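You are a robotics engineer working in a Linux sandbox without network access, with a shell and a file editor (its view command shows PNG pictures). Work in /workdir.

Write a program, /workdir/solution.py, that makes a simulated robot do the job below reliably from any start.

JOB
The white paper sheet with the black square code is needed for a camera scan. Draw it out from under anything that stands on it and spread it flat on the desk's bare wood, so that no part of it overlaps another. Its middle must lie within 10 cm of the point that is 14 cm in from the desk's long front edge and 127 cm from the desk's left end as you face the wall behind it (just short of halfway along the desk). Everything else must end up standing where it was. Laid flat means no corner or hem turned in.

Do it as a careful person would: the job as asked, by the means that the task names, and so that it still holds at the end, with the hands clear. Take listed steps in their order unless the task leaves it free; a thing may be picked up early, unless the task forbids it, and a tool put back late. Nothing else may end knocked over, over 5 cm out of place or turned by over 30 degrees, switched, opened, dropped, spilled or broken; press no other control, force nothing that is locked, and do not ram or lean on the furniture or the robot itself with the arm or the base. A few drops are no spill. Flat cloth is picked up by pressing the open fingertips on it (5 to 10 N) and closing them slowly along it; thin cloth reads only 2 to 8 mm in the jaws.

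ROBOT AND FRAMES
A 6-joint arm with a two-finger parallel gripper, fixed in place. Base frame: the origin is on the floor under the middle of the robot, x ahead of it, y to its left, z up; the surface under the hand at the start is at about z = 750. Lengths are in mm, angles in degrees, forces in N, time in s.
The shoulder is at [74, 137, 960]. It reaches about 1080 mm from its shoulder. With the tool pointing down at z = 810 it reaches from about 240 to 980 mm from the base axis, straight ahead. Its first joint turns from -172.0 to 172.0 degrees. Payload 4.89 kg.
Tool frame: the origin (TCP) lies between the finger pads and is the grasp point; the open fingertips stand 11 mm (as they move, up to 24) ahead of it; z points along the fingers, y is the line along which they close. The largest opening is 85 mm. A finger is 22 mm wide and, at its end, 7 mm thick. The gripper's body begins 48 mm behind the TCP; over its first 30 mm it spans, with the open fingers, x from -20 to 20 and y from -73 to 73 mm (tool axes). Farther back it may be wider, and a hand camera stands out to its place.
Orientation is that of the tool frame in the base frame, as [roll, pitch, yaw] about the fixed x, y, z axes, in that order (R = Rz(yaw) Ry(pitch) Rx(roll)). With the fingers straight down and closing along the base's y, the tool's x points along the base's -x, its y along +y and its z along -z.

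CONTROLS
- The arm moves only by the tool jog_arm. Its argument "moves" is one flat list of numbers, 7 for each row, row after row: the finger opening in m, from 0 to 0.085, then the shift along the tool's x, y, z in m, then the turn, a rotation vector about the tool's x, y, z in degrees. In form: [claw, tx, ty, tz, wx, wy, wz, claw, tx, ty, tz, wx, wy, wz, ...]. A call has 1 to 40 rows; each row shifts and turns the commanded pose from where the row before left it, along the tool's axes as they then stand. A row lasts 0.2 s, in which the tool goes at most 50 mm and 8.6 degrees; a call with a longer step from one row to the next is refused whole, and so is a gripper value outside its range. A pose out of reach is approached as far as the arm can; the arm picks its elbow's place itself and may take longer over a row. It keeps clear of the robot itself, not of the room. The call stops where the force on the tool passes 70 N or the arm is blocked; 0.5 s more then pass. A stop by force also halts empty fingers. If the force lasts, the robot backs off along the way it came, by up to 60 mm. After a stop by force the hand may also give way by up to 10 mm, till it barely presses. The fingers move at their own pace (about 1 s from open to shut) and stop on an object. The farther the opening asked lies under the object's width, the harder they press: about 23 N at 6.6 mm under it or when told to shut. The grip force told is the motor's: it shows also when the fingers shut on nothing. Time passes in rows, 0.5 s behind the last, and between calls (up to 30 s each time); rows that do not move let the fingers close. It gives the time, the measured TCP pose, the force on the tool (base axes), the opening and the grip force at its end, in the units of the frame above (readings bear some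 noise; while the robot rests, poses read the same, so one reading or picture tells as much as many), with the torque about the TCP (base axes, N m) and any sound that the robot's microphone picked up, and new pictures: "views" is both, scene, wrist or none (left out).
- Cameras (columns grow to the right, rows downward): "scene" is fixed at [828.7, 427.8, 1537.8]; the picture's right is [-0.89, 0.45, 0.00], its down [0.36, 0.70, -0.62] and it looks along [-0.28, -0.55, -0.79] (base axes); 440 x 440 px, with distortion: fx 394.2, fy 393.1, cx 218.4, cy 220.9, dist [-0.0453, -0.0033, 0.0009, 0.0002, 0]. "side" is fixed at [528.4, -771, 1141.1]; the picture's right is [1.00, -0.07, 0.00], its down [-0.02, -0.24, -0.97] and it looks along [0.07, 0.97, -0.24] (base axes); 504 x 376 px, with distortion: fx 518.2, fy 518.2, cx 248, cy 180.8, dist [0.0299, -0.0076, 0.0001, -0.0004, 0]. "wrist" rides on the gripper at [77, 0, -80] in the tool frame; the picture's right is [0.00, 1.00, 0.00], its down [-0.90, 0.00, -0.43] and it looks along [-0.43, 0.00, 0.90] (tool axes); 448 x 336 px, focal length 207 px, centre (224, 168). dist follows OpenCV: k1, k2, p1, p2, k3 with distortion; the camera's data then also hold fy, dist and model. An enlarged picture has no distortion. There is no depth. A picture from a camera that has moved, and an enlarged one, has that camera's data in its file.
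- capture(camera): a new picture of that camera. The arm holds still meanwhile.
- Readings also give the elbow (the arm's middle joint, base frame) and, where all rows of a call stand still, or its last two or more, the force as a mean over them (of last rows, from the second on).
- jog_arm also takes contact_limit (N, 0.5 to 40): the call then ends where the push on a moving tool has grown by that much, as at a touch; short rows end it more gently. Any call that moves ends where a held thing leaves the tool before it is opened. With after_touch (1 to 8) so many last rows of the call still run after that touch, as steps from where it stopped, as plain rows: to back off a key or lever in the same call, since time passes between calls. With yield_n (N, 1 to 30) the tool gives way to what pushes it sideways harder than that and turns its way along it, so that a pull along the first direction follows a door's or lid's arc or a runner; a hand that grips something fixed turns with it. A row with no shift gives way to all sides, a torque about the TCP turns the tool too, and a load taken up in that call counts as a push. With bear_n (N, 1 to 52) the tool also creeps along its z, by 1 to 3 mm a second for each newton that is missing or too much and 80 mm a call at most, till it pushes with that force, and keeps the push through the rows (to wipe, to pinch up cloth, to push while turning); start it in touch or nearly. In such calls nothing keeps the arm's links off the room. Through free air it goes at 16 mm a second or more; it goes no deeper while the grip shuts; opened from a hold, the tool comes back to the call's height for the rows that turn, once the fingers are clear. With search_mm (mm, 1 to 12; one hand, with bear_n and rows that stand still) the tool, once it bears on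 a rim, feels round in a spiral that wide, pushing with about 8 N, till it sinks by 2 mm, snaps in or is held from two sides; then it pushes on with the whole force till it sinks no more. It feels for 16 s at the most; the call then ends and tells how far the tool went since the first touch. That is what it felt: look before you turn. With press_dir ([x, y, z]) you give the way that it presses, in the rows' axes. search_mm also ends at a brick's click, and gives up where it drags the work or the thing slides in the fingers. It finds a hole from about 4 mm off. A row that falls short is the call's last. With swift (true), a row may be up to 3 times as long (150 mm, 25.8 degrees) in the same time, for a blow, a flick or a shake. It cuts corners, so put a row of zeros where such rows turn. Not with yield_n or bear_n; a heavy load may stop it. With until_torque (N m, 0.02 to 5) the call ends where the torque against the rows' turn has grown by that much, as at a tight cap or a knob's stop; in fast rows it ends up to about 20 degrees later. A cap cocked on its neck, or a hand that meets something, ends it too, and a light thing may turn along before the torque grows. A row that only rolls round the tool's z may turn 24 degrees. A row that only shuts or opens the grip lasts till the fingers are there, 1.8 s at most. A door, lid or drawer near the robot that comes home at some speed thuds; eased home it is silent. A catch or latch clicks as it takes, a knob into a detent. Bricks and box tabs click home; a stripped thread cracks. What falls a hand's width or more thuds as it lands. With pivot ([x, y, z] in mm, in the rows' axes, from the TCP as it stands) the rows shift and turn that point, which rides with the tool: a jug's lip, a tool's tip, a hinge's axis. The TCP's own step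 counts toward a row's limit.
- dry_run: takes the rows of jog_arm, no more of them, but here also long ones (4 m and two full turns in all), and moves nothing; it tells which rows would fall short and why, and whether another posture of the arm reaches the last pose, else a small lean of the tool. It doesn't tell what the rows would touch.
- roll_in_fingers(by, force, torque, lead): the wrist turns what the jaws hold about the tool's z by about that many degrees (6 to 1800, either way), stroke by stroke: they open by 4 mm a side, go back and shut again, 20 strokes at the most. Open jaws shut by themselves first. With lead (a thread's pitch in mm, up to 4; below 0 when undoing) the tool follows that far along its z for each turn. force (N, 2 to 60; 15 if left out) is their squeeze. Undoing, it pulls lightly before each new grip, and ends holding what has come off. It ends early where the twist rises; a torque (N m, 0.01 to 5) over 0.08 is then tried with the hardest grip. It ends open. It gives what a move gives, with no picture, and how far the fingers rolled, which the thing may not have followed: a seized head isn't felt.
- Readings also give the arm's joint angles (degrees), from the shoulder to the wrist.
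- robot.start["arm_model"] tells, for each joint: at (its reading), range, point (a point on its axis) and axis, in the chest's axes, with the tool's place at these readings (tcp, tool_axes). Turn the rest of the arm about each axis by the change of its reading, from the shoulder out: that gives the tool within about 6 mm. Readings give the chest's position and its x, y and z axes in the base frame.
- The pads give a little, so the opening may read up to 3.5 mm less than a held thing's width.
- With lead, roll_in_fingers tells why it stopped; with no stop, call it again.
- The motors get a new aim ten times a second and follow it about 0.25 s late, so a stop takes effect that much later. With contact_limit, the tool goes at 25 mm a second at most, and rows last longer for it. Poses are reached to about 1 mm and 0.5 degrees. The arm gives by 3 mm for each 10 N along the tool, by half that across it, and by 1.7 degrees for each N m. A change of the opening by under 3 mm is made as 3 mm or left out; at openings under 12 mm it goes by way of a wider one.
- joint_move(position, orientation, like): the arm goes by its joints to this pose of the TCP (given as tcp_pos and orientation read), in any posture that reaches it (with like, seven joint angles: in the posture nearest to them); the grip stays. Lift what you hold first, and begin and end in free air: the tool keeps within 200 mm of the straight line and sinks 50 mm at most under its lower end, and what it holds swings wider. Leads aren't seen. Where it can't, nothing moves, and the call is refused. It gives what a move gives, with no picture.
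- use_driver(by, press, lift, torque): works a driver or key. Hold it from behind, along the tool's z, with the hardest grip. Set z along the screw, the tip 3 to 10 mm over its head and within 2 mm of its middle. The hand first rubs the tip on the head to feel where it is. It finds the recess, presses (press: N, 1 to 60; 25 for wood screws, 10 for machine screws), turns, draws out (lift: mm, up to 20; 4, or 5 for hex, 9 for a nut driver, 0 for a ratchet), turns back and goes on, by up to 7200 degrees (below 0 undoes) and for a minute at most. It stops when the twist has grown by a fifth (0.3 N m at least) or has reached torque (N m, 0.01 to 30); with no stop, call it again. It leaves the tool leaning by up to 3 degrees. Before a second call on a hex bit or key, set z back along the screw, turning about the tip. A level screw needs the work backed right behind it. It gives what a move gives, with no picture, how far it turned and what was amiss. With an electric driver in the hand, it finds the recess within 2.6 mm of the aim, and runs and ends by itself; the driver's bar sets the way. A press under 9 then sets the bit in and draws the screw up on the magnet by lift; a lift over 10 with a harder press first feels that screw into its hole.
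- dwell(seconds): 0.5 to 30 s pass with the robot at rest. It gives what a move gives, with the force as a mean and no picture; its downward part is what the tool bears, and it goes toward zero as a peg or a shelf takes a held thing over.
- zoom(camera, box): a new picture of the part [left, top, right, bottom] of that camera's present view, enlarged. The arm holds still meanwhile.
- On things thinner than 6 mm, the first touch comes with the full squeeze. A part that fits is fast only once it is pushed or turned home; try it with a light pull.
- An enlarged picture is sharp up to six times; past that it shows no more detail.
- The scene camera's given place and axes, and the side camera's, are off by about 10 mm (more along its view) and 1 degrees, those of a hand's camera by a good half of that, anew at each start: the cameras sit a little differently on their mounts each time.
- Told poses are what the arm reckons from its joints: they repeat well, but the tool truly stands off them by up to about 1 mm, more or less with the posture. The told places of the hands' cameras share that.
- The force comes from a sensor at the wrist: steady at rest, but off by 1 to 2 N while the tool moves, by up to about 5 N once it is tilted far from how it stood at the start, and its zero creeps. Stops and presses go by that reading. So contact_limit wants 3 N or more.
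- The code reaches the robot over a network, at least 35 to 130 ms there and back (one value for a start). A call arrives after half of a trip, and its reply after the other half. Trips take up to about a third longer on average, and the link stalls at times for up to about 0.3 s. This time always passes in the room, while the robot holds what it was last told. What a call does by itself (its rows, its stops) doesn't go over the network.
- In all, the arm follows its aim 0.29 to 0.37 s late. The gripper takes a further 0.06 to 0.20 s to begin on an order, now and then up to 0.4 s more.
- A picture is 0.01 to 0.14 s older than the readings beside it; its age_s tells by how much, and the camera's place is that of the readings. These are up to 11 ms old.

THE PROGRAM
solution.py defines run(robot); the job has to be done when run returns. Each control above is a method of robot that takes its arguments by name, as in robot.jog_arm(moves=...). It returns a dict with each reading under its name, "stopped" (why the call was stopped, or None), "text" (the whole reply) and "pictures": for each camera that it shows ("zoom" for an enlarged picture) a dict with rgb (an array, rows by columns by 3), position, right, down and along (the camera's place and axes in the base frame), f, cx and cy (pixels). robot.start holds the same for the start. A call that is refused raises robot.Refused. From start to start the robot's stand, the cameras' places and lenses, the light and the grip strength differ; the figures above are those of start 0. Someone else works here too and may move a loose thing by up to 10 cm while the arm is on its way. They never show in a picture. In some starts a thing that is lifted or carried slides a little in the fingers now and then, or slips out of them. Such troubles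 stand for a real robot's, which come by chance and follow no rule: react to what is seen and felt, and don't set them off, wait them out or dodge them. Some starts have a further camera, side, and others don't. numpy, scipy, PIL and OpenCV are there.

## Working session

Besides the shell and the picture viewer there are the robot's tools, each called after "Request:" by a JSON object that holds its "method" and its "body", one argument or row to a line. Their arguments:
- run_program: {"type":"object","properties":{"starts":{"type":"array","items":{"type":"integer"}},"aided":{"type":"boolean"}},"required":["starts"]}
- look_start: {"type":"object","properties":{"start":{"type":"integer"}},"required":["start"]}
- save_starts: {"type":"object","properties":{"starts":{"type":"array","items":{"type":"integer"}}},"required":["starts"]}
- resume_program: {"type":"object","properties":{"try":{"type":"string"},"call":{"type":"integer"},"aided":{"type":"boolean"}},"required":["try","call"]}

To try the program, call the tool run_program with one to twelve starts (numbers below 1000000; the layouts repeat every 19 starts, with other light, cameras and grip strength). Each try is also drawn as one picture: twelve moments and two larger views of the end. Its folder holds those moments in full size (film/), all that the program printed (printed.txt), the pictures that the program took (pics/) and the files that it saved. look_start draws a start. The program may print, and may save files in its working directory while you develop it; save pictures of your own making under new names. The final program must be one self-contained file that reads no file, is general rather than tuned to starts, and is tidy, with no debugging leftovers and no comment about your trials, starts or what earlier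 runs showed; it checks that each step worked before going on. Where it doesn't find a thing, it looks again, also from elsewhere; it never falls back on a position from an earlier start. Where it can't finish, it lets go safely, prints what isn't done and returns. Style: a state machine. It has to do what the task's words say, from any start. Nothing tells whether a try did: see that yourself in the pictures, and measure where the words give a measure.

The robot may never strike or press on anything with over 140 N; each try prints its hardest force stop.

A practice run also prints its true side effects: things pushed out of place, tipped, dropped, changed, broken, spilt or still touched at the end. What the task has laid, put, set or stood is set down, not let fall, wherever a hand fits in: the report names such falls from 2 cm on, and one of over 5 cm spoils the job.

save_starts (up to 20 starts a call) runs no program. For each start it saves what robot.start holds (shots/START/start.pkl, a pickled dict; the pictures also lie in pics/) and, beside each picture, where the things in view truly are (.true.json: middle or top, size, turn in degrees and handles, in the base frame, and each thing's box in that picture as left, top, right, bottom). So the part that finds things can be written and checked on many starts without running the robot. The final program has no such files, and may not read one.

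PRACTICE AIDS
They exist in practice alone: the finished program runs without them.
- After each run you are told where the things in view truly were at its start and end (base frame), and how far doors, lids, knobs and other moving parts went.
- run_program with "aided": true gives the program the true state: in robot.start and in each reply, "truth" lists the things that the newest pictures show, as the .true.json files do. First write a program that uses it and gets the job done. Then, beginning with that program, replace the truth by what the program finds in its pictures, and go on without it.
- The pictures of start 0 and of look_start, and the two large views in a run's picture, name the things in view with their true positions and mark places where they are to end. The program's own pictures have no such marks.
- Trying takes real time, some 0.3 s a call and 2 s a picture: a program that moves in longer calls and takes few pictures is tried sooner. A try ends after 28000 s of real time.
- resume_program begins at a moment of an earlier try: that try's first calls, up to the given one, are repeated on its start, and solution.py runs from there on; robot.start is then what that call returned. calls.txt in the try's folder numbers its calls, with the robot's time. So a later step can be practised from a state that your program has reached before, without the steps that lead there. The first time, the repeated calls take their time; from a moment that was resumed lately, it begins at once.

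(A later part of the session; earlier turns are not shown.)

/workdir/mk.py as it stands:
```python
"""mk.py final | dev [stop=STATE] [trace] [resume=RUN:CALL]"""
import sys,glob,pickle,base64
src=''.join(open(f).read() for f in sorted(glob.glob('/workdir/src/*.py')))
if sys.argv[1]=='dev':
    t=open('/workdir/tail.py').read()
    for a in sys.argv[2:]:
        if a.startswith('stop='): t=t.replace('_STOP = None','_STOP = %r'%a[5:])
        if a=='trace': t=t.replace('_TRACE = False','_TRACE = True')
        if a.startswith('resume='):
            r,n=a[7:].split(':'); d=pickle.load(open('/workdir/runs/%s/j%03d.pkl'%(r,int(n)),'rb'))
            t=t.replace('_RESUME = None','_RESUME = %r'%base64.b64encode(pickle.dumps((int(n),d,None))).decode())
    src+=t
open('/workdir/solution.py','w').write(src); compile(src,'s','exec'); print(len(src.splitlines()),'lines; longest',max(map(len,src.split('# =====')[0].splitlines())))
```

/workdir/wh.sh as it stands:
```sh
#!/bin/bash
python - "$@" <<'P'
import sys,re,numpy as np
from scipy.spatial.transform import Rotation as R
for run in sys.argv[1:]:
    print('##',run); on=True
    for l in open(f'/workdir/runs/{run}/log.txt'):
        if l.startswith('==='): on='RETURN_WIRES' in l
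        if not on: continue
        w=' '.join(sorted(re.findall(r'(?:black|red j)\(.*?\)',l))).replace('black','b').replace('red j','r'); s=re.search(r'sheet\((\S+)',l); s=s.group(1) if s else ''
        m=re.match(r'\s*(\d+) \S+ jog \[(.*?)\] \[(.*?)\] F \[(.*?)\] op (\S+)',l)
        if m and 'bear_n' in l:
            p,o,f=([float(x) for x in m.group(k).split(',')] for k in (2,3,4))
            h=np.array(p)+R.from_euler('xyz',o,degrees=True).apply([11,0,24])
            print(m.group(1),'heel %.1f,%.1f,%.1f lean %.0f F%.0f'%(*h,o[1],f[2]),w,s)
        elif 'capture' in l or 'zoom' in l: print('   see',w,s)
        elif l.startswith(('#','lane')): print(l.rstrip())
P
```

Request:
{"method": "run_program", "body": {
  "starts": [32,33,34,35,36,37],
  "aided": true
}}

```text
start 32: the program ran to its end; ended at 320 s after 206 calls; force stops 0; side effects: phone was pushed out of place; picture: runs/068_start32/film.png
truly, at the start (base frame, mm): marker sheet middle [917.0, -37.0, 753.0], its own corners [[877.0, 140.0, 753.0], [763.0, -134.0, 753.0], [957.0, -215.0, 753.0], [1071.0, 60.0, 754.0]], 100% lying open; desk front strip top [600.0, -420.0, 750.0], turned -90.0 degrees
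truly, at the end (base frame, mm): marker sheet middle [786.0, -32.0, 752.0], its own corners [[753.0, 147.0, 753.0], [629.0, -123.0, 750.0], [819.0, -211.0, 753.0], [944.0, 59.0, 753.0]], 100% lying open; desk front strip top [600.0, -420.0, 750.0], turned -90.0 degrees; inner whip aerial middle [835.0, 34.0, 875.0], turned to -0.2 degrees (shut 0.0, open 75.0); propeller nut middle [1034.0, -36.0, 911.0], turned -90.0 degrees; outer whip aerial middle [836.0, 110.0, 877.0], turned to -0.2 degrees (shut 0.0, open 75.0); receiver power button middle [813.0, 14.0, 825.0], slid to -0.0 (shut 0.0, open 1.0); inner heavy motor middle [1034.0, -36.0, 864.0], turned to 0.0 degrees (shut 0.0, open 360.0); lock nut middle [856.0, -206.0, 877.0], turned -90.0 degrees; aisle side propeller middle [850.0, -190.0, 870.0], turned -90.0 degrees; aisle side small motor middle [856.0, -206.0, 857.0], turned to -0.0 degrees (shut 0.0, open 360.0); video receiver middle [813.0, 76.0, 793.0], turned -91.0 degrees; inner small motor middle [1071.0, -82.0, 857.0], turned to 0.0 degrees (shut 0.0, open 360.0); receiver stand middle [852.0, 75.0, 770.0], turned to 58.0 degrees (shut 0.0, open 58.0); cream flight battery middle [984.0, -190.0, 881.0], turned -90.0 degrees; battery strap middle [1008.0, -233.0, 901.0], turned to -0.0 degrees (shut 0.0, open 150.0); black jumper wire middle [1003.0, -23.0, 754.0]
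truly, parts that move: aisle side small motor turns from 0 (shut) to 360 (open) degrees: 0 at the start, 0 to 0 on the way, -0 at the end; battery strap turns from 0 (shut) to 150 (open) degrees: -0 at the start, -0 to -0 on the way, -0 at the end; inner whip aerial turns from 0 (shut) to 75 (open) degrees: -0 at the start, -0.2 to -0 on the way, -0.2 at the end; phone stand turns from 0 (shut) to 44 (open) degrees: 44 at the start, 43.8 to 44 on the way, 44 at the end; outer small motor turns from 0 (shut) to 360 (open) degrees: -0 at the start, -0 to -0 on the way, -0 at the end; receiver power button slides from 0 (shut) to 1 (open) mm: -0 at the start, -0 to -0 on the way, -0 at the end; receiver search button slides from 0 (shut) to 1 (open) mm: -0 at the start, -0 to -0 on the way, -0 at the end; receiver band button slides from 0 (shut) to 1 (open) mm: -0 at the start, -0 to -0 on the way, -0 at the end
The phone has slipped; taking a new hold.
The phone has slipped; taking a new hold.
The phone has slipped; taking a new hold.
Done: the sheet lies flat in its place and the other things are back where they were.

start 33: the program ran to its end; ended at 250 s after 149 calls; force stops 0; side effects: phone was pushed out of place; picture: runs/068_start33/film.png
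truly, at the start (base frame, mm): marker sheet middle [917.0, 13.0, 753.0], its own corners [[877.0, 190.0, 753.0], [763.0, -84.0, 753.0], [957.0, -165.0, 753.0], [1071.0, 109.0, 754.0]], 100% lying open; desk front strip top [600.0, -370.0, 750.0], turned -90.0 degrees; aisle side propeller middle [851.0, -140.0, 870.0], turned -90.0 degrees; aisle side small motor middle [857.0, -156.0, 857.0], turned to 0.0 degrees (shut 0.0, open 360.0)
truly, at the end (base frame, mm): marker sheet middle [782.0, 18.0, 752.0], its own corners [[752.0, 198.0, 752.0], [623.0, -70.0, 750.0], [812.0, -161.0, 753.0], [941.0, 106.0, 753.0]], 100% lying open; desk front strip top [600.0, -370.0, 750.0], turned -90.0 degrees; inner whip aerial middle [831.0, 84.0, 875.0], turned to -0.2 degrees (shut 0.0, open 75.0); propeller nut middle [1034.0, 14.0, 911.0], turned -90.0 degrees; outer whip aerial middle [834.0, 160.0, 877.0], turned to -0.2 degrees (shut 0.0, open 75.0); receiver power button middle [808.0, 65.0, 825.0], slid to -0.0 (shut 0.0, open 1.0); receiver search button middle [804.0, 65.0, 811.0], slid to -0.0 (shut 0.0, open 1.0); inner heavy motor middle [1034.0, 14.0, 864.0], turned to -0.0 degrees (shut 0.0, open 360.0); receiver band button middle [799.0, 65.0, 798.0], slid to -0.0 (shut 0.0, open 1.0); lock nut middle [856.0, -156.0, 877.0], turned -90.0 degrees; aisle side propeller middle [850.0, -140.0, 870.0], turned -90.0 degrees; receiver channel button middle [795.0, 65.0, 784.0], slid to -0.0 (shut 0.0, open 1.0); aisle side small motor middle [856.0, -156.0, 857.0], turned to 0.0 degrees (shut 0.0, open 360.0); video receiver middle [810.0, 126.0, 793.0], turned -92.0 degrees; receiver record button middle [791.0, 65.0, 771.0], slid to -0.0 (shut 0.0, open 1.0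); inner small motor middle [1071.0, -32.0, 857.0], turned to 0.0 degrees (shut 0.0, open 360.0)
truly, parts that move: aisle side small motor turns from 0 (shut) to 360 (open) degrees: 0 at the start, 0 to 0 on the way, 0 at the end; battery strap turns from 0 (shut) to 150 (open) degrees: -0 at the start, -0 to -0 on the way, -0 at the end; receiver power button slides from 0 (shut) to 1 (open) mm: -0 at the start, -0 to -0 on the way, -0 at the end; receiver search button slides from 0 (shut) to 1 (open) mm: -0 at the start, -0 to -0 on the way, -0 at the end; receiver band button slides from 0 (shut) to 1 (open) mm: -0 at the start, -0 to -0 on the way, -0 at the end; outer small motor turns from 0 (shut) to 360 (open) degrees: -0 at the start, -0 to -0 on the way, -0 at the end; phone stand turns from 0 (shut) to 44 (open) degrees: 44 at the start, 43.8 to 44 on the way, 43.8 at the end; receiver channel button slides from 0 (shut) to 1 (open) mm: -0 at the start, -0 to -0 on the way, -0 at the end
Done: the sheet lies flat in its place and the other things are back where they were.

start 34: the program ran to its end; ended at 258 s after 149 calls; force stops 0; side effects: phone was pushed out of place; picture: runs/068_start34/film.png
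truly, at the start (base frame, mm): marker sheet middle [917.0, -37.0, 753.0], its own corners [[877.0, 140.0, 753.0], [763.0, -134.0, 753.0], [957.0, -215.0, 753.0], [1071.0, 60.0, 754.0]], 100% lying open; desk front strip top [600.0, -420.0, 750.0], turned -90.0 degrees; propeller nut middle [659.0, 297.0, 907.0], turned -90.0 degrees; aisle side heavy motor middle [659.0, 297.0, 860.0], turned to -0.0 degrees (shut 0.0, open 360.0); usb stick middle [844.0, 195.0, 758.0], turned -4.0 degrees; yellow parts tray middle [795.0, 530.0, 759.0], turned -90.0 degrees
truly, at the end (base frame, mm): marker sheet middle [785.0, -32.0, 752.0], its own corners [[754.0, 147.0, 753.0], [626.0, -121.0, 750.0], [816.0, -211.0, 753.0], [944.0, 57.0, 753.0]], 100% lying open; desk front strip top [600.0, -420.0, 750.0], turned -90.0 degrees; inner whip aerial middle [834.0, 34.0, 875.0], turned to -0.2 degrees (shut 0.0, open 75.0); propeller nut middle [1034.0, -36.0, 911.0], turned -90.0 degrees; outer whip aerial middle [837.0, 110.0, 877.0], turned to -0.2 degrees (shut 0.0, open 75.0); receiver power button middle [811.0, 15.0, 825.0], slid to -0.0 (shut 0.0, open 1.0); receiver search button middle [807.0, 15.0, 811.0], slid to -0.0 (shut 0.0, open 1.0); inner heavy motor middle [1034.0, -36.0, 864.0], turned to -0.0 degrees (shut 0.0, open 360.0); lock nut middle [856.0, -206.0, 877.0], turned -90.0 degrees; aisle side propeller middle [850.0, -190.0, 870.0], turned -90.0 degrees; aisle side small motor middle [856.0, -206.0, 857.0], turned to 0.0 degrees (shut 0.0, open 360.0); video receiver middle [813.0, 76.0, 793.0], turned -92.0 degrees; inner small motor middle [1071.0, -82.0, 857.0], turned to -0.0 degrees (shut 0.0, open 360.0); receiver stand middle [852.0, 75.0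, 770.0], turned to 58.0 degrees (shut 0.0, open 58.0); cream flight battery middle [984.0, -190.0, 881.0], turned -90.0 degrees; battery strap middle [1008.0, -233.0, 901.0], turned to -0.0 degrees (shut 0.0, open 150.0)
truly, parts that move: aisle side heavy motor turns from 0 (shut) to 360 (open) degrees: -0 at the start, -0 to -0 on the way, -0 at the end; aisle side small motor turns from 0 (shut) to 360 (open) degrees: 0 at the start, 0 to 0 on the way, 0 at the end; battery strap turns from 0 (shut) to 150 (open) degrees: -0 at the start, -0 to -0 on the way, -0 at the end; phone stand turns from 0 (shut) to 44 (open) degrees: 44 at the start, 43.8 to 44 on the way, 43.8 at the end; inner whip aerial turns from 0 (shut) to 75 (open) degrees: -0 at the start, -0.2 to -0 on the way, -0.2 at the end; receiver power button slides from 0 (shut) to 1 (open) mm: -0 at the start, -0 to -0 on the way, -0 at the end; receiver search button slides from 0 (shut) to 1 (open) mm: -0 at the start, -0 to -0 on the way, -0 at the end; receiver band button slides from 0 (shut) to 1 (open) mm: -0 at the start, -0 to -0 on the way, -0 at the end
Done: the sheet lies flat in its place and the other things are back where they were.

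start 35: the program ran to its end; ended at 316 s after 202 calls; force stops 0; side effects: phone was pushed out of place; picture: runs/068_start35/film.png
truly, at the start (base frame, mm): marker sheet middle [917.0, 13.0, 753.0], its own corners [[877.0, 190.0, 753.0], [763.0, -84.0, 753.0], [957.0, -165.0, 753.0], [1071.0, 109.0, 754.0]], 100% lying open; desk front strip top [600.0, -370.0, 750.0], turned -90.0 degrees; propeller nut middle [659.0, 347.0, 907.0], turned -90.0 degrees; aisle side heavy motor middle [659.0, 347.0, 860.0], turned to -0.0 degrees (shut 0.0, open 360.0)
truly, at the end (base frame, mm): marker sheet middle [784.0, 20.0, 752.0], its own corners [[753.0, 199.0, 751.0], [625.0, -69.0, 751.0], [815.0, -160.0, 753.0], [943.0, 109.0, 753.0]], 100% lying open; desk front strip top [600.0, -370.0, 750.0], turned -90.0 degrees; inner whip aerial middle [833.0, 85.0, 875.0], turned to -0.2 degrees (shut 0.0, open 75.0); propeller nut middle [1034.0, 14.0, 911.0], turned -90.0 degrees; outer whip aerial middle [836.0, 162.0, 877.0], turned to -0.2 degrees (shut 0.0, open 75.0); receiver power button middle [810.0, 66.0, 825.0], slid to -0.0 (shut 0.0, open 1.0); receiver search button middle [806.0, 66.0, 811.0], slid to -0.0 (shut 0.0, open 1.0); inner heavy motor middle [1034.0, 14.0, 864.0], turned to -0.0 degrees (shut 0.0, open 360.0); receiver band button middle [802.0, 66.0, 798.0], slid to -0.0 (shut 0.0, open 1.0); lock nut middle [856.0, -156.0, 877.0], turned -90.0 degrees; aisle side propeller middle [850.0, -140.0, 870.0], turned -90.0 degrees; aisle side small motor middle [856.0, -156.0, 857.0], turned to 0.0 degrees (shut 0.0, open 360.0); video receiver middle [812.0, 128.0, 793.0], turned -92.0 degrees; inner small motor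 middle [1071.0, -32.0, 857.0], turned to 0.0 degrees (shut 0.0, open 360.0); receiver stand middle [852.0, 126.0, 770.0], turned to 58.0 degrees (shut 0.0, open 58.0); cream flight battery middle [983.0, -141.0, 881.0], turned -90.0 degrees
truly, parts that move: aisle side heavy motor turns from 0 (shut) to 360 (open) degrees: -0 at the start, -0 to -0 on the way, -0 at the end; aisle side small motor turns from 0 (shut) to 360 (open) degrees: 0 at the start, 0 to 0 on the way, 0 at the end; battery strap turns from 0 (shut) to 150 (open) degrees: -0 at the start, -0 to -0 on the way, -0 at the end; outer small motor turns from 0 (shut) to 360 (open) degrees: -0 at the start, -0 to -0 on the way, 0 at the end; phone stand turns from 0 (shut) to 44 (open) degrees: 44 at the start, 43.9 to 44 on the way, 44 at the end; inner whip aerial turns from 0 (shut) to 75 (open) degrees: -0 at the start, -0.2 to -0 on the way, -0.2 at the end; receiver power button slides from 0 (shut) to 1 (open) mm: -0 at the start, -0 to -0 on the way, -0 at the end; receiver search button slides from 0 (shut) to 1 (open) mm: -0 at the start, -0 to -0 on the way, -0 at the end
The phone has slipped; taking a new hold.
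The phone has slipped; taking a new hold.
The phone has slipped; taking a new hold.
Done: the sheet lies flat in its place and the other things are back where they were.

start 36: the program ran to its end; ended at 285 s after 166 calls; force stops 0; side effects: phone was pushed out of place; picture: runs/068_start36/film.png
truly, at the start (base frame, mm): marker sheet middle [917.0, 13.0, 753.0], its own corners [[877.0, 190.0, 753.0], [763.0, -84.0, 753.0], [957.0, -165.0, 753.0], [1071.0, 109.0, 754.0]], 100% lying open; desk front strip top [600.0, -370.0, 750.0], turned -90.0 degrees; propeller nut middle [659.0, 347.0, 907.0], turned -90.0 degrees; aisle side heavy motor middle [659.0, 347.0, 860.0], turned to -0.0 degrees (shut 0.0, open 360.0); lock nut middle [857.0, -156.0, 877.0], turned -90.0 degrees; aisle side propeller middle [851.0, -140.0, 870.0], turned -90.0 degrees; aisle side small motor middle [857.0, -156.0, 857.0], turned to 0.0 degrees (shut 0.0, open 360.0)
truly, at the end (base frame, mm): marker sheet middle [784.0, 19.0, 752.0], its own corners [[759.0, 199.0, 753.0], [623.0, -65.0, 750.0], [809.0, -161.0, 753.0], [946.0, 103.0, 753.0]], 100% lying open; inner whip aerial middle [835.0, 83.0, 875.0], turned to -0.2 degrees (shut 0.0, open 75.0); propeller nut middle [1034.0, 14.0, 911.0], turned -90.0 degrees; outer whip aerial middle [841.0, 159.0, 877.0], turned to -0.2 degrees (shut 0.0, open 75.0); receiver power button middle [811.0, 64.0, 825.0], slid to -0.0 (shut 0.0, open 1.0); receiver search button middle [807.0, 65.0, 811.0], slid to -0.0 (shut 0.0, open 1.0); inner heavy motor middle [1034.0, 14.0, 864.0], turned to 0.0 degrees (shut 0.0, open 360.0); lock nut middle [856.0, -156.0, 877.0], turned -90.0 degrees;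 aisle side propeller middle [850.0, -140.0, 870.0], turned -90.0 degrees; aisle side small motor middle [856.0, -156.0, 857.0], turned to -0.0 degrees (shut 0.0, open 360.0); video receiver middle [815.0, 126.0, 793.0], turned -94.0 degrees; receiver stand middle [855.0, 123.0, 770.0], turned to 58.0 degrees (shut 0.0, open 58.0); inner small motor middle [1071.0, -32.0, 857.0], turned to -0.0 degrees (shut 0.0, open 360.0); cream flight battery middle [983.0, -141.0, 881.0], turned -90.0 degrees; battery strap middle [1008.0, -184.0, 901.0], turned to -0.0 degrees (shut 0.0, open 150.0); black jumper wire middle [1004.0, 25.0, 754.0]
truly, parts that move: aisle side heavy motor turns from 0 (shut) to 360 (open) degrees: -0 at the start, -0 to -0 on the way, 0 at the end; aisle side small motor turns from 0 (shut) to 360 (open) degrees: 0 at the start, 0 to 0 on the way, -0 at the end; battery strap turns from 0 (shut) to 150 (open) degrees: -0 at the start, -0 to -0 on the way, -0 at the end; inner whip aerial turns from 0 (shut) to 75 (open) degrees: -0 at the start, -0.2 to -0 on the way, -0.2 at the end; phone stand turns from 0 (shut) to 44 (open) degrees: 44 at the start, 43.8 to 44 on the way, 44 at the end; receiver power button slides from 0 (shut) to 1 (open) mm: -0 at the start, -0 to -0 on the way, -0 at the end; receiver search button slides from 0 (shut) to 1 (open) mm: -0 at the start, -0 to -0 on the way, -0 at the end; receiver band button slides from 0 (shut) to 1 (open) mm: -0 at the start, -0 to -0 on the way, -0 at the end
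The phone has slipped; taking a new hold.
Done: the sheet lies flat in its place and the other things are back where they were.

start 37: the program ran to its end; ended at 275 s after 168 calls; force stops 0; side effects: phone was pushed out of place; picture: runs/068_start37/film.png
truly, at the start (base frame, mm): marker sheet middle [917.0, 13.0, 753.0], its own corners [[877.0, 190.0, 753.0], [763.0, -84.0, 753.0], [957.0, -165.0, 753.0], [1071.0, 110.0, 754.0]], 100% lying open; desk front strip top [600.0, -370.0, 750.0], turned -90.0 degrees
truly, at the end (base frame, mm): marker sheet middle [786.0, 18.0, 752.0], its own corners [[753.0, 197.0, 753.0], [628.0, -72.0, 750.0], [818.0, -161.0, 753.0], [943.0, 109.0, 753.0]], 100% lying open; desk front strip top [600.0, -370.0, 750.0], turned -90.0 degrees; inner whip aerial middle [834.0, 84.0, 875.0], turned to -0.2 degrees (shut 0.0, open 75.0); propeller nut middle [1034.0, 14.0, 911.0], turned -90.0 degrees; outer whip aerial middle [836.0, 161.0, 877.0], turned to -0.2 degrees (shut 0.0, open 75.0); receiver power button middle [811.0, 65.0, 825.0], slid to -0.0 (shut 0.0, open 1.0); receiver search button middle [807.0, 65.0, 811.0], slid to -0.0 (shut 0.0, open 1.0); inner heavy motor middle [1034.0, 14.0, 864.0], turned to -0.0 degrees (shut 0.0, open 360.0); lock nut middle [856.0, -156.0, 877.0], turned -90.0 degrees; aisle side propeller middle [850.0, -140.0, 870.0], turned -90.0 degrees; aisle side small motor middle [856.0, -156.0, 857.0], turned to -0.0 degrees (shut 0.0, open 360.0); video receiver middle [812.0, 127.0, 793.0], turned -92.0 degrees; receiver stand middle [852.0, 126.0, 770.0], turned to 58.0 degrees (shut 0.0, open 58.0); inner small motor middle [1071.0, -32.0, 857.0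], turned to -0.0 degrees (shut 0.0, open 360.0); cream flight battery middle [984.0, -140.0, 881.0], turned -90.0 degrees; battery strap middle [1008.0, -183.0, 901.0], turned to -0.0 degrees (shut 0.0, open 150.0)
truly, parts that move: aisle side small motor turns from 0 (shut) to 360 (open) degrees: 0 at the start, 0 to 0 on the way, -0 at the end; battery strap turns from 0 (shut) to 150 (open) degrees: -0 at the start, -0 to -0 on the way, -0 at the end; outer small motor turns from 0 (shut) to 360 (open) degrees: -0 at the start, -0 to -0 on the way, -0 at the end; phone stand turns from 0 (shut) to 44 (open) degrees: 44 at the start, 43.8 to 44 on the way, 44 at the end; inner whip aerial turns from 0 (shut) to 75 (open) degrees: -0 at the start, -0.2 to -0 on the way, -0.2 at the end; receiver power button slides from 0 (shut) to 1 (open) mm: -0 at the start, -0 to -0 on the way, -0 at the end; receiver search button slides from 0 (shut) to 1 (open) mm: -0 at the start, -0 to -0 on the way, -0 at the end; receiver band button slides from 0 (shut) to 1 (open) mm: -0 at the start, -0 to -0 on the way, -0 at the end
The phone has slipped; taking a new hold.
Done: the sheet lies flat in its place and the other things are back where they were.
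```

```bash
cd /workdir && ./wh.sh 068_start32 068_start33 068_start34 068_start35 068_start36 068_start37 2>&1 | sed 's/ top75[456]//g; s/,75[45] / /g' | uniq | cut -c1-130
```

```text
## 068_start32
   see b(877,-22 a-8) r(888,-25 a-7) 785,-32,-24.8
160 heel 876.2,-15.5,754.1 lean 1 F4 b(877,-22 a-8) r(888,-25 a-6) 785,-32,-24.8
161 heel 891.3,-16.7,754.3 lean 1 F3 b(892,-23 a-8) r(899,-24 a-14) 785,-32,-24.8
165 heel 887.6,-15.9,754.1 lean 1 F4 b(892,-23 a-8) r(899,-24 a-14) 785,-32,-24.8
166 heel 902.6,-17.2,754.0 lean 1 F4 b(904,-23 a-12) r(907,-25 a-15) 786,-32,-24.8
170 heel 898.7,-17.3,753.9 lean 1 F2 b(903,-23 a-11) r(907,-25 a-15) 786,-32,-24.8
171 heel 914.2,-18.3,754.3 lean 1 F3 b(913,-23 a-16) r(915,-25 a-17) 786,-32,-24.8
175 heel 909.8,-17.6,754.0 lean 1 F3 b(913,-23 a-15) r(915,-25 a-17) 786,-32,-24.8
176 heel 924.5,-18.1,754.5 lean 1 F2 b(922,-23 a-13) r(924,-25 a-14) 786,-32,-24.8
   see  786,-32,-24.8
   see b(921,-23 a-13) r(924,-25 a-14) 786,-32,-24.8
193 heel 920.3,-20.2,752.8 lean 26 F5 b(921,-23 a-13) r(924,-25 a-14) 786,-32,-24.8
194 heel 937.5,-20.1,753.1 lean 29 F3 b(931,-24 a-6 top757) r(933,-26 a-8) 786,-32,-24.8
195 heel 956.1,-19.4,752.8 lean 32 F4 b(949,-24 a-6) r(951,-26 a-10) 786,-32,-24.8
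196 heel 974.2,-19.6,752.5 lean 36 F4 b(967,-24 a-6) r(969,-26 a-10) 786,-32,-24.8
197 heel 992.9,-19.2,752.9 lean 38 F4 b(985,-23 a-6) r(988,-26 a-10) 786,-32,-24.8
198 heel 1010.4,-19.2,752.8 lean 41 F4 b(1003,-23 a-8) r(1005,-26 a-11) 786,-32,-24.8
   see  786,-32,-24.8
   see b(1003,-23 a-7) r(1005,-26 a-10) 786,-32,-24.8
## 068_start33
   see b(875,27 a-9) r(886,24 a-7) 781,18,-25.7
103 heel 876.1,32.5,755.2 lean 1 F3 b(875,27 a-9) r(886,24 a-8) 781,18,-25.7
104 heel 891.7,32.1,755.2 lean 1 F4 b(890,26 a-9) r(896,25 a-13) 781,18,-25.7
108 heel 887.4,31.5,755.2 lean 1 F3 b(890,26 a-8) r(896,25 a-13) 781,18,-25.7
109 heel 901.8,31.5,755.0 lean 1 F6 b(901,27 a-12 top757) r(904,24 a-15 top757) 782,18,-25.7
113 heel 897.8,31.5,755.1 lean 1 F3 b(900,27 a-11) r(904,24 a-14) 782,18,-25.7
114 heel 912.2,29.7,755.3 lean 1 F5 b(912,25 a-9 top757) r(914,23 a-10) 782,18,-25.7
118 heel 909.3,30.6,755.1 lean 1 F3 b(912,25 a-9) r(914,23 a-10) 782,18,-25.7
119 heel 922.8,30.3,755.3 lean 1 F2 b(920,24 a-3) r(922,22 a-5) 782,18,-25.7
   see  782,18,-25.7
   see b(919,24 a-2) r(922,22 a-4) 782,18,-25.7
136 heel 918.8,28.7,753.7 lean 25 F5 b(919,24 a-2) r(922,22 a-4) 782,18,-25.7
137 heel 937.6,28.4,753.6 lean 28 F5 b(932,24 a-7) r(934,22 a-9) 782,18,-25.7
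138 heel 956.2,28.9,753.7 lean 32 F3 b(950,24 a-9) r(952,22 a-10) 782,18,-25.7
139 heel 974.7,28.9,753.8 lean 36 F5 b(968,24 a-8) r(971,22 a-11) 782,18,-25.7
140 heel 994.4,28.9,753.7 lean 38 F3 b(988,24 a-8) r(990,21 a-10) 782,18,-25.7
141 heel 1012.1,29.6,753.9 lean 41 F3 b(1005,25 a-8) r(1007,22 a-11) 782,18,-25.7
   see  782,18,-25.7
## 068_start34
   see b(878,-24 a-9) r(889,-26 a-8) 783,-32,-25.8
103 heel 878.8,-15.3,753.9 lean 1 F3 b(878,-24 a-9) r(889,-26 a-8) 783,-32,-25.7
104 heel 893.1,-16.1,754.0 lean 1 F2 b(892,-25 a-8) r(902,-27 a-11) 783,-32,-25.7
108 heel 889.6,-15.7,753.6 lean 1 F3 b(893,-25 a-8 top757) r(902,-27 a-11) 783,-32,-25.8
109 heel 903.3,-17.3,753.7 lean 1 F3 b(905,-25 a-12 top757) r(912,-27 a-15) 784,-32,-25.6
113 heel 899.7,-17.0,753.3 lean 1 F3 b(905,-26,756 a-10 top758) r(912,-27 a-15) 784,-32,-25.7
114 heel 914.4,-17.4,753.7 lean 1 F4 b(917,-25 a-10 top757) r(922,-28 a-13) 784,-32,-25.8
118 heel 911.3,-17.1,753.0 lean 1 F5 b(916,-25 a-9) r(922,-28 a-13) 784,-32,-25.7
119 heel 925.1,-17.3,753.6 lean 1 F5 b(925,-25 a-11 top757) r(929,-28 a-15 top757) 785,-32,-25.6
   see  785,-32,-25.6
   see b(925,-26 a-10) r(929,-28 a-14) 785,-32,-25.6
136 heel 921.1,-19.9,752.5 lean 25 F4 b(925,-26 a-10) r(929,-28 a-14) 785,-32,-25.6
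137 heel 938.8,-19.0,752.5 lean 28 F5 b(932,-25 a-10) r(934,-28 a-14) 785,-32,-25.6
138 heel 958.8,-18.7,752.7 lean 33 F4 b(950,-25 a-13) r(952,-29 a-17) 785,-32,-25.5
139 heel 976.9,-18.8,752.4 lean 36 F4 b(968,-25 a-14) r(970,-29 a-17) 785,-32,-25.5
140 heel 995.6,-18.2,752.6 lean 38 F2 b(987,-24 a-13) r(989,-29 a-17) 785,-32,-25.5
141 heel 1014.6,-18.3,752.6 lean 41 F4 b(1006,-24 a-14) r(1007,-29 a-18) 785,-32,-25.5
   see  785,-32,-25.5
   see b(1005,-24 a-13) r(1007,-29 a-18) 785,-32,-25.5
## 068_start35
   see b(876,28 a-9) r(886,25 a-7) 782,20,-25.4
156 heel 876.1,30.4,754.5 lean 1 F4 b(876,28 a-9) r(886,25 a-7) 782,20,-25.4
157 heel 890.9,31.1,754.5 lean 1 F4 b(890,28 a-9) r(899,26 a-14) 782,20,-25.3
161 heel 886.7,30.9,754.4 lean 1 F3 b(890,28 a-9) r(899,26 a-14) 782,20,-25.3
162 heel 901.6,28.9,754.2 lean 1 F5 b(904,27 a-9) r(911,25 a-12) 783,20,-25.4
166 heel 897.4,30.4,754.2 lean 1 F3 b(905,26 a-8 top758) r(911,24 a-12) 783,20,-25.4
167 heel 912.5,28.9,754.2 lean 1 F5 b(918,25 a-7 top757) r(923,24 a-13 top757) 784,20,-25.4
171 heel 908.5,28.3,754.0 lean 1 F3 b(918,25 a-7 top757) r(923,23 a-13) 784,20,-25.4
172 heel 923.2,28.2,754.4 lean 1 F4 b(932,25 a-7) r(936,23 a-10) 784,20,-25.4
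   see  784,20,-25.4
   see b(933,25 a-7) r(936,23 a-10) 784,20,-25.4
189 heel 918.2,27.0,753.0 lean 25 F6 b(933,25 a-7) r(936,23 a-10) 784,20,-25.4
190 heel 937.1,26.9,753.2 lean 28 F5 b(933,25 a-6) r(937,23 a-10) 784,20,-25.4
191 heel 955.8,26.7,753.0 lean 32 F4 b(950,24 a-5) r(952,22 a-7) 784,20,-25.5
192 heel 973.8,27.1,753.3 lean 36 F6 b(968,24 a-5) r(970,22 a-7) 784,20,-25.5
193 heel 993.3,27.0,753.0 lean 38 F4 b(987,24 a-5) r(989,22 a-7) 784,20,-25.5
194 heel 1010.7,26.8,753.2 lean 41 F1 b(1004,24 a-5) r(1006,22 a-8) 784,20,-25.5
   see  784,20,-25.5
   see b(1004,24 a-5) r(1007,22 a-7) 784,20,-25.5
## 068_start36
   see b(875,24 a-11) r(886,22 a-9) 782,19,-27.3
120 heel 875.4,31.1,754.1 lean 1 F4 b(875,24 a-11) r(886,22 a-9) 782,19,-27.3
121 heel 889.8,30.9,754.1 lean 1 F3 b(889,24 a-10) r(898,22 a-14) 782,19,-27.3
125 heel 886.9,31.6,753.9 lean 1 F4 b(889,25 a-10) r(899,22 a-14) 782,19,-27.3
126 heel 902.7,31.6,753.9 lean 1 F3 b(904,24 a-10) r(910,23 a-18) 783,19,-27.3
130 heel 897.8,31.6,753.8 lean 1 F4 b(904,25 a-11) r(910,23 a-18) 783,19,-27.3
131 heel 914.3,31.3,753.9 lean 1 F3 b(920,24 a-11) r(924,22 a-15) 783,19,-27.3
135 heel 910.8,31.0,753.3 lean 1 F3 b(920,25 a-11 top757) r(924,22 a-15) 784,19,-27.3
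136 heel 925.3,31.2,754.0 lean 1 F2 b(932,24 a-9) r(935,22 a-12) 784,19,-27.3
   see  784,19,-27.3
   see b(932,24 a-8) r(935,22 a-11) 784,19,-27.3
153 heel 922.1,30.0,752.8 lean 26 F4 b(932,24 a-8) r(935,22 a-11) 784,19,-27.3
154 heel 940.3,31.6,752.9 lean 28 F5 b(934,25 a-9) r(936,22 a-12) 784,19,-27.3
155 heel 958.3,31.2,752.7 lean 33 F4 b(950,25 a-13) r(952,22 a-16) 784,19,-27.3
156 heel 976.7,31.0,752.7 lean 36 F4 b(968,25 a-12) r(970,22 a-16) 784,19,-27.3
157 heel 994.8,31.2,752.7 lean 39 F3 b(986,25 a-14) r(988,22 a-17) 784,19,-27.3
158 heel 1012.6,31.1,752.6 lean 41 F3 b(1004,25 a-14) r(1006,21 a-16) 784,19,-27.3
   see  784,19,-27.3
   see b(1004,25 a-13) r(1006,21 a-16) 784,19,-27.3
## 068_start37
   see b(876,28 a-8) r(888,25 a-7) 784,18,-24.8
122 heel 874.5,34.6,753.8 lean 1 F3 b(876,28 a-8) r(888,25 a-7) 784,18,-24.8
123 heel 889.2,33.7,753.9 lean 1 F3 b(891,27 a-9) r(902,24 a-7) 784,18,-24.8
127 heel 885.6,34.2,753.6 lean 1 F3 b(891,27 a-8) r(902,24 a-8) 784,18,-24.9
128 heel 899.8,33.8,753.6 lean 1 F4 b(904,27 a-10) r(912,25 a-16) 785,18,-24.8
132 heel 896.5,33.1,753.7 lean 1 F3 b(904,27 a-9 top757) r(912,25 a-15) 785,18,-24.8
133 heel 911.6,32.5,753.8 lean 1 F4 b(918,27 a-12 top757) r(921,25 a-15) 785,18,-24.8
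137 heel 907.0,32.7,753.4 lean 1 F3 b(917,27 a-12 top757) r(921,25 a-15) 785,18,-24.8
138 heel 923.8,32.1,753.8 lean 1 F3 b(931,27 a-13) r(934,24 a-15) 786,18,-24.9
   see  786,18,-24.9
   see b(931,27 a-12) r(934,24 a-15) 786,18,-24.9
155 heel 919.0,29.4,752.6 lean 25 F4 b(931,27 a-12) r(934,24 a-15) 786,18,-24.9
156 heel 936.4,31.2,752.5 lean 29 F3 b(932,27 a-11) r(934,24 a-14) 786,18,-24.9
157 heel 955.6,31.1,752.6 lean 32 F3 b(950,26 a-7) r(952,23 a-10) 786,18,-24.9
158 heel 973.1,31.3,752.3 lean 35 F5 b(967,26 a-8) r(969,23 a-11) 786,18,-24.9
159 heel 992.6,30.4,752.6 lean 39 F3 b(986,25 a-8) r(989,22 a-10) 786,18,-24.9
160 heel 1011.4,32.1,752.4 lean 41 F2 b(1004,26 a-8) r(1007,23 a-11) 786,18,-24.9
   see  786,18,-24.9
   see b(1004,26 a-8) r(1006,23 a-11) 786,18,-24.9
```

```bash
cd /workdir && cp -r src old/src_068 && python mk.py final && cat src/10_geometry.py src/20_view.py src/25_desk.py src/30_sheet.py src/40_panels.py
```

```text
1238 lines; longest 113
# ------------------------------------------------------------------ geometry

def turn(axis, degrees):
    return Rotation.from_euler(axis, degrees, degrees=True).as_matrix()


def attitude(yaw=0.0, lean=0.0, roll=0.0):
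    """Tool axes: fingers down, leaned forward by lean, then turned about the vertical by yaw."""
    return turn('z', yaw) @ turn('y', -lean) @ np.diag([-1.0, 1.0, -1.0]) @ turn('z', roll)


def wrap(degrees, period=360.0):
    return (degrees + period / 2) % period - period / 2


def place(pose, points):
    """Points in the frame of a flat pose (x, y, yaw), as seen in the base frame."""
    return np.asarray(points, float) @ turn('z', pose[2])[:2, :2].T + pose[:2]


def unplace(pose, points):
    """Points of the base frame, as seen in the frame of a flat pose."""
    return (np.asarray(points, float) - pose[:2]) @ turn('z', pose[2])[:2, :2]


def carried(before, after, pose):
    """Where a pose ends up when it rides on something that goes from before to after."""
    return np.r_[place(after, unplace(before, pose[:2])), pose[2] + after[2] - before[2]]


def apart(a, b):
    """Distance and angle between two flat poses."""
    return np.linalg.norm(a[:2] - b[:2]), abs(wrap(a[2] - b[2]))


def at_height(points, z):
    points = np.asarray(points, float)
    return np.concatenate([points, np.full(points.shape[:-1] + (1,), z)], -1)


def fit_line(along, across, tolerance):
    """Slope, offset and support of the line across = slope * along + offset that most points keep to."""
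    first, second = np.triu_indices(len(along), max(1, len(along) // 5))
    slopes = (across[second] - across[first]) / (along[second] - along[first])
    offsets = across[first] - slopes * along[first]
    near = abs(slopes[:, None] * along + offsets[:, None] - across) < tolerance
    best = near[near.sum(1).argmax()]
    return (*np.polyfit(along[best], across[best], 1), best.sum())


# ------------------------------------------------------------------ pictures

class View:
    """A picture of the hand camera; mount is the shift and turn from its told to its true pose."""

    def __init__(self, picture, mount):
        self.rgb = picture['rgb'].astype(np.float32)
        self.told_eye = np.array(picture['position'], float)
        self.told_axes = np.c_[picture['right'], picture['down'], picture['along']]
        self.focal = np.array([picture['f'], picture.get('fy', picture['f'])])
        self.centre = np.array([picture['cx'], picture['cy']]) - 0.5
        self.remount(mount)

    def remount(self, mount):
        self.eye = self.told_eye + self.told_axes @ mount[:3]
        self.axes = self.told_axes @ Rotation.from_rotvec(mount[3:6], degrees=True).as_matrix()

    def pixels(self, points):
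        local = (np.asarray(points, float) - self.eye) @ self.axes
        return self.centre + self.focal * local[..., :2] / np.maximum(local[..., 2:], 1.0)

    def on_plane(self, pixels, z):
        rays = at_height((pixels - self.centre) / self.focal, 1.0) @ self.axes.T
        return (self.eye + rays * (z - self.eye[2]) / rays[..., 2:])[..., :2]

    def shows(self, points):
        uv = self.pixels(points)
        return ((uv > 1) & (uv < np.array(self.rgb.shape[1::-1]) - 2)).all(-1)

    def sample(self, points, image=None):
        """The picture (or an image made from it) at these points in space."""
        return read(self.rgb if image is None else image, self.pixels(points))


def read(image, uv):
    """Interpolated values of an image at pixel positions of any shape."""
    count = uv.size // 2
    rows = np.resize(uv.astype(np.float32), (count // 1024 + 1, 1024, 2))
    values = cv2.remap(image, rows, None, cv2.INTER_LINEAR, borderMode=cv2.BORDER_REPLICATE)
    return values.reshape(-1, *image.shape[2:])[:count].reshape(uv.shape[:-1] + image.shape[2:])


def grid(middle, half_x, half_y, step):
    """Flat points around middle; x grows down the rows and y along the columns."""
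    xs = np.arange(-half_x, half_x + step / 2, step) + middle[0]
    ys = np.arange(-half_y, half_y + step / 2, step) + middle[1]
    return np.stack(np.meshgrid(xs, ys, indexing='ij'), -1)


def blur(image, sigma):
    return cv2.GaussianBlur(image, (0, 0), sigma)


def redness(rgb):
    return np.log((rgb[..., 0] + 5) / (rgb[..., 1] + 5))


def whiteness(rgb):
    return np.log(rgb.min(-1) + 20)


def peak(profiles):
    """Sub-sample place and height of the highest value along the last axis."""
    index = profiles[..., 1:-1].argmax(-1)[..., None] + 1
    left, top, right = (np.take_along_axis(profiles, index + k, -1)[..., 0] for k in (-1, 0, 1))
    nudge = 0.5 * (right - left) / np.maximum(2 * top - left - right, 1e-9)
    return index[..., 0] + np.clip(nudge, -1, 1), top


# ------------------------------------------------------------------ camera calibration

def match_ground(views, middle, z, reach):
    """Pixel pairs that show the same spot of the mat or the sheet in two of the views."""
    half = 10
    spots = at_height(grid(middle, 150, 220, 1.0), z)
    tops, usable = [], []
    for view in views:
        rgb = view.sample(spots)
        wood = (redness(blur(rgb, 2)) > 0.25) & (rgb[..., 1] > 1.2 * rgb[..., 2])
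        tops.append(blur(np.log(rgb.mean(-1) + 30), 1.0))
        usable.append(cv2.erode((view.shows(spots) & ~wood).astype(np.uint8), np.ones((2 * half + 1,) * 2)))
    matches = []
    for a, b in zip(*np.triu_indices(len(views), 1)):
        mask = usable[a] & usable[b]
        edge = half + reach
        mask[:edge], mask[-edge:], mask[:, :edge], mask[:, -edge:] = 0, 0, 0, 0
        corners = cv2.goodFeaturesToTrack(tops[a], 250, 0.003, 9, mask=mask, blockSize=7)
        here, there = [], []
        for c, r in [] if corners is None else corners[:, 0].astype(int):
            scores = cv2.matchTemplate(tops[b][r - edge:r + edge + 1, c - edge:c + edge + 1],
                                       tops[a][r - half:r + half + 1, c - half:c + half + 1],
                                       cv2.TM_CCOEFF_NORMED)
            row, column = np.unravel_index(scores.argmax(), scores.shape)
            if scores[row, column] > 0.85 and 0 < min(row, column) and max(row, column) < 2 * reach:
                here.append(spots[r, c])
                there.append(spots[r, c] + [peak(scores[:, column])[0] - reach, peak(scores[row])[0] - reach, 0])
        if here:
            matches.append((views[a], views[a].pixels(here), views[b], views[b].pixels(there)))
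    return matches


def find_mount(views, middle, z):
    """The camera's mounting error and the mat's height that make the views agree, or None."""
    def misfit(values):
        for view in views:
            view.remount(values)
        return np.concatenate([a.on_plane(here, values[6]) - b.on_plane(there, values[6])
                               for a, here, b, there in matches])

    values = np.r_[np.zeros(6), z]
    for view in views:
        view.remount(values)
    for reach, scale in ((24, 4.0), (8, 1.0), (4, 0.5)):
        matches = match_ground(views, middle, values[6], reach)
        if len(matches) < len(views):
            return None
        values = least_squares(lambda v: np.r_[misfit(v).ravel(), v[:3] / 10, v[3:6]],
                               values, loss='cauchy', f_scale=scale).x
        errors = np.linalg.norm(misfit(values), axis=1)
    if (errors < 1.5).sum() < 80 or np.median(errors) > 1.5:
        return None
    return values[:6], values[6]


# ------------------------------------------------------------------ the desk

def tint(rgb):
    return np.log((rgb[..., :2] + 5) / (rgb[..., 1:] + 5))


def is_wood(view, points, wood):
    """Which of these points in space the view shows in the tint of the desk's wood."""
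    rgb = view.sample(points, blur(view.rgb, 1.0))
    return view.shows(points) & (rgb[..., 0] > 45) & (abs(tint(rgb) - wood) < [0.13, 0.22]).all(-1)


def find_wood_end(view, wood, start, length, half_width, z):
    """Pose of the straight border at which the wood ends when going ahead from the pose start, or None."""
    step = 3.0
    local = grid((length / 2, 0), length / 2, half_width, step)[:, ::3]
    points = at_height(place(start, local), z)
    mask = is_wood(view, points, wood).astype(np.uint8)
    for operation in (cv2.MORPH_CLOSE, cv2.MORPH_OPEN):
        mask = cv2.morphologyEx(mask, operation, np.ones((7, 1)))
    last = len(mask) - 1 - mask[::-1].argmax(0)
    strips = np.flatnonzero(mask.any(0) & (last < len(mask) - 6))
    strips = strips[view.shows(points[last[strips] + 6, strips])]
    if len(strips) < 0.4 * mask.shape[1]:
        return None
    slope, offset, support = fit_line(local[0, strips, 1], (last[strips] + 0.5) * step, 1.5 * step)
    if support < 0.35 * mask.shape[1]:
        return None
    return np.r_[place(start, (offset, 0)), start[2] - np.degrees(np.arctan(slope))]


# ------------------------------------------------------------------ the sheet

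def outline(half_x, half_y, step):
    """Points on the border of a rectangle, their outward normals and the number of their side."""
    points, normals, sides = [], [], []
    for side, normal in enumerate(np.array([[-1.0, 0], [0, -1], [1, 0], [0, 1]])):
        length = abs(normal @ [half_y, half_x]) - step / 2
        along = np.linspace(-length, length, int(2 * length / step) + 1)[:, None] * normal[::-1]
        points.append(normal * [half_x, half_y] + along)
        normals.append(np.tile(normal, (len(along), 1)))
        sides.append(np.full(len(along), side))
    return np.concatenate(points), np.concatenate(normals), np.concatenate(sides)


class Sheet:
    """The white sheet with the black code in its middle; yaw 0 has a long side facing the robot."""

    name = 'sheet'
    zoom = 1.6
    eyes = ((-300, -40, 330), (-230, -100, 400), (-230, -240, 300))

    def find(self, view, near, reach, z):
        """Its pose within reach of the spot near, or None."""
        white = blur(whiteness(view.rgb), 0.8)
        pose = self.guess(view, white, near, reach, z)
        points, normals, sides = outline(*SHEET_HALF, 5.0)
        for span in (20.0, 8.0, 4.0):
            offsets = np.linspace(-span, span, 33)
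            probes = at_height(place(pose, points[:, None] + normals[:, None] * offsets[:, None]), z)
            out = at_height(place(np.r_[0, 0, pose[2]], normals), 0)[:, None] * 2.0
            index, fall = peak(view.sample(probes - out, white) - view.sample(probes + out, white))
            seen = (fall > 0.15) & view.shows(probes).all(1)
            if seen.sum() < 40:
                return None
            edge = place(pose, points + normals * np.interp(index, np.arange(33), offsets)[:, None])

            def misfit(trial):
                return ((unplace(trial, edge) - points) * normals).sum(1)
            pose = least_squares(lambda trial: misfit(trial)[seen], pose, loss='cauchy', f_scale=span / 6).x
        good = seen & (abs(misfit(pose)) < 3.0)
        shares = np.array([good[sides == side].mean() for side in range(4)])
        if good.mean() < 0.35 or min(shares[::2].max(), shares[1::2].max()) < 0.3:
            return None
        code = view.sample(at_height(place(pose, grid((0, 0), 34, 34, 2)), z), white)
        paper = view.sample(at_height(place(pose, (points - 10 * normals)[good]), z), white)
        return pose if (code < np.median(paper) - 0.3).mean() > 0.15 else None

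    @staticmethod
    def guess(view, white, near, reach, z):
        """The pose at which a rectangle of its size is whitest inside and darkest around."""
        step = 5.0
        window = grid((0, 0), 195, 195, step)
        spots = at_height(grid(near, reach + 195, reach + 195, step), z)
        low, high = np.percentile(white, [50, 99])
        top = np.clip((view.sample(spots, white) - low) / max(high - low, 0.5), 0, 0.8) * view.shows(spots)
        best_score, best = -np.inf, None
        for yaw in range(-90, 90, 3):
            depth = (SHEET_HALF - abs(unplace(np.r_[0, 0, yaw], window))).min(-1)
            shape = np.where(depth > 0, np.where(depth < 25, 1.0, 0.3), -1.0 * (depth > -20))
            scores = cv2.matchTemplate(top.astype(np.float32), shape.astype(np.float32), cv2.TM_CCORR)
            if scores.max() > best_score:
                index = np.array(np.unravel_index(scores.argmax(), scores.shape))
                best_score, best = scores.max(), np.r_[near[:2] + index * step - reach, yaw]
        return best

    @staticmethod
    def lies_open(view, pose, wood, z):
        """Whether the view shows paper right into all four corners, and bare wood all around."""
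        inner, outer = (at_height(place(pose, outline(*(SHEET_HALF + grow), 3.0)[0]), z) for grow in (-5, 8))
        white = whiteness(view.sample(inner))
        return (white > np.median(white) - 0.5).all() and is_wood(view, outer, wood).mean() > 0.9


SHEET = Sheet()


# ------------------------------------------------------------------ the phone and the receiver

class Panel:
    """A device that leans back on its stand; its pose is that of its middle, yaw 0 facing the robot.

    size is (thickness, width, height). lit lists the rectangles of its face that shine, as (left, up,
    half width, half height, brightness), each drawn over the ones before; the first is the whole screen.
    A stance is (x, y, z, yaw, tilt) of its middle; play is how freely z and tilt may differ from standing.
    """

    zoom = 1.8

    def __init__(self, name, size, tilt, lit, play, eyes):
        self.name, self.size, self.tilt, self.lit, self.play, self.eyes = name, size, tilt, lit, play, eyes
        self.middle_height = abs(turn('y', 90 - tilt)[2]) @ size / 2

    @staticmethod
    def axes(stance):
        return turn('z', stance[3]) @ turn('y', 90 - stance[4])

    def points(self, stance, spots):
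        """Where spots (left, up) of its face are in space."""
        local = np.insert(np.asarray(spots, float), 0, -self.size[0] / 2, axis=-1)
        return stance[:3] + local @ self.axes(stance).T

    def brightness(self, spots):
        values = np.zeros(len(spots))
        for left, up, half_width, half_height, value in self.lit:
            values[(abs(spots - [left, up]) < [half_width, half_height]).all(1)] = value
        return values

    def borders(self, step):
        """Spots on the borders of the lit rectangles and the directions in which it gets darker."""
        parts = [outline(*lit[2:4], step) for lit in self.lit]
        spots = np.concatenate([part[0] + lit[:2] for part, lit in zip(parts, self.lit)])
        return spots, np.concatenate([part[1] for part in parts])

    def find(self, view, near, reach, z):
        """Its pose, standing on about height z within reach of the spot near, or None."""
        stance = self.find_stance(view, near, reach, z)
        return None if stance is None else stance[[0, 1, 3]]

    def find_stance(self, view, near, reach, z):
        middles = at_height(grid(near, reach, reach, 3.0).reshape(-1, 2), z + self.middle_height)
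        return self.search(view, middles, [(yaw, self.tilt) for yaw in range(-48, 49, 8)])

    def follow(self, view, stance):
        """Its stance after it may have slid or tilted a little from this one, or None."""
        slides = np.insert(grid((0, 0), 15, 21, 1.5).reshape(-1, 2), 1, 0, axis=1) @ turn('z', stance[3]).T
        return self.search(view, stance[:3] + slides, [stance[3:] + [0, tilt] for tilt in range(-15, 19, 3)])

    def search(self, view, middles, turns):
        """The stance that fits the picture, starting from the best of these middles and (yaw, tilt), or None."""
        red, _, blue = np.moveaxis(blur(view.rgb, 0.8), -1, 0)
        glow = blue + 2 * np.maximum(blue - red, 0)
        border, normals = self.borders(12.0)
        inside = grid(self.lit[0][:2], *np.array(self.lit[0][2:4]) - 10, 16).reshape(-1, 2)
        spots = np.concatenate([border + 2.2 * normals, border - 4 * normals, inside])
        pattern = self.brightness(spots) - self.brightness(spots).mean()
        best_score, best = -np.inf, None
        for angles in turns:
            points = middles[:, None] + self.points(np.r_[0, 0, 0, angles], spots)
            values = view.sample(points, glow) * view.shows(points)
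            scores = values @ pattern / np.sqrt(values.var(1) + 400)
            if scores.max() > best_score:
                best_score, best = scores.max(), np.r_[middles[scores.argmax()], angles]
        stance = self.fit_edges(view, glow, best)
        if stance is None or (abs(stance - best)[[2, 4]] > [12, 20]).any():
            return None
        spots = spots[view.shows(self.points(stance, spots))]
        colours, pattern = view.sample(self.points(stance, spots)), self.brightness(spots)
        screen = np.median(colours[pattern > 0], axis=0)
        alike = np.corrcoef(colours[:, 2], pattern)[0, 1] > 0.65 and screen[2] > min(1.05 * screen[0], 245)
        return stance if alike else None

    def fit_edges(self, view, glow, start):
        """The stance near start that puts the screen's borders on the picture's edges, or None."""
        fit = np.r_[start, 0.0]
        border, normals = self.borders(3.0)
        for span in (7.0, 5.0, 4.0, 2.5, 2.5):
            steps = np.linspace(-span, span, 25)
            probes = border[:, None] + normals[:, None] * steps[:, None]
            inner, outer = (view.sample(self.points(fit, probes + side * normals[:, None]), glow)
                            for side in (-1.2, 1.2))
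            index, fall = peak(inner - outer)
            edge = self.points(fit, border + normals * np.interp(index, np.arange(25), steps)[:, None])
            shown = view.shows(edge)
            seen = (fall > 12) & shown
            if shown.mean() < 0.4 or seen[shown].mean() < 0.5:
                return None

            def misfit(trial):
                axes = self.axes(trial)
                eye, rays = (view.eye - self.points(trial, (0, 0))) @ axes, (edge - view.eye) @ axes
                hits = (eye - rays * eye[0] / rays[:, :1])[:, 1:]
                return ((hits - border) * normals).sum(1) - trial[5] * abs(normals[:, 0])

            def costs(trial):
                return np.r_[np.arctan(misfit(trial)[seen] * 3 / span), (trial[:5] - start)[[2, 4]] / self.play]
            fit = least_squares(costs, fit).x
        return fit[:5] if (seen & (abs(misfit(fit)) < 2.0))[shown].mean() > 0.6 else None


PHONE = Panel('phone', (8, 72, 152), 77, lit=[(0, 0.5, 32.2, 66.3, 0.55), (0, 59.1, 32.2, 7.7, 1.0)],
              play=(2, 3), eyes=((-310, 0, 330), (-350, 40, 270), (-310, -120, 330)))
RECEIVER = Panel('receiver', (15, 141, 79), 73, lit=[(0.5, -3.5, 48, 28, 1.0)], play=(0.1, 3),
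                 eyes=((-320, -150, 330), (-350, -100, 270), (-250, -180, 400)))
```

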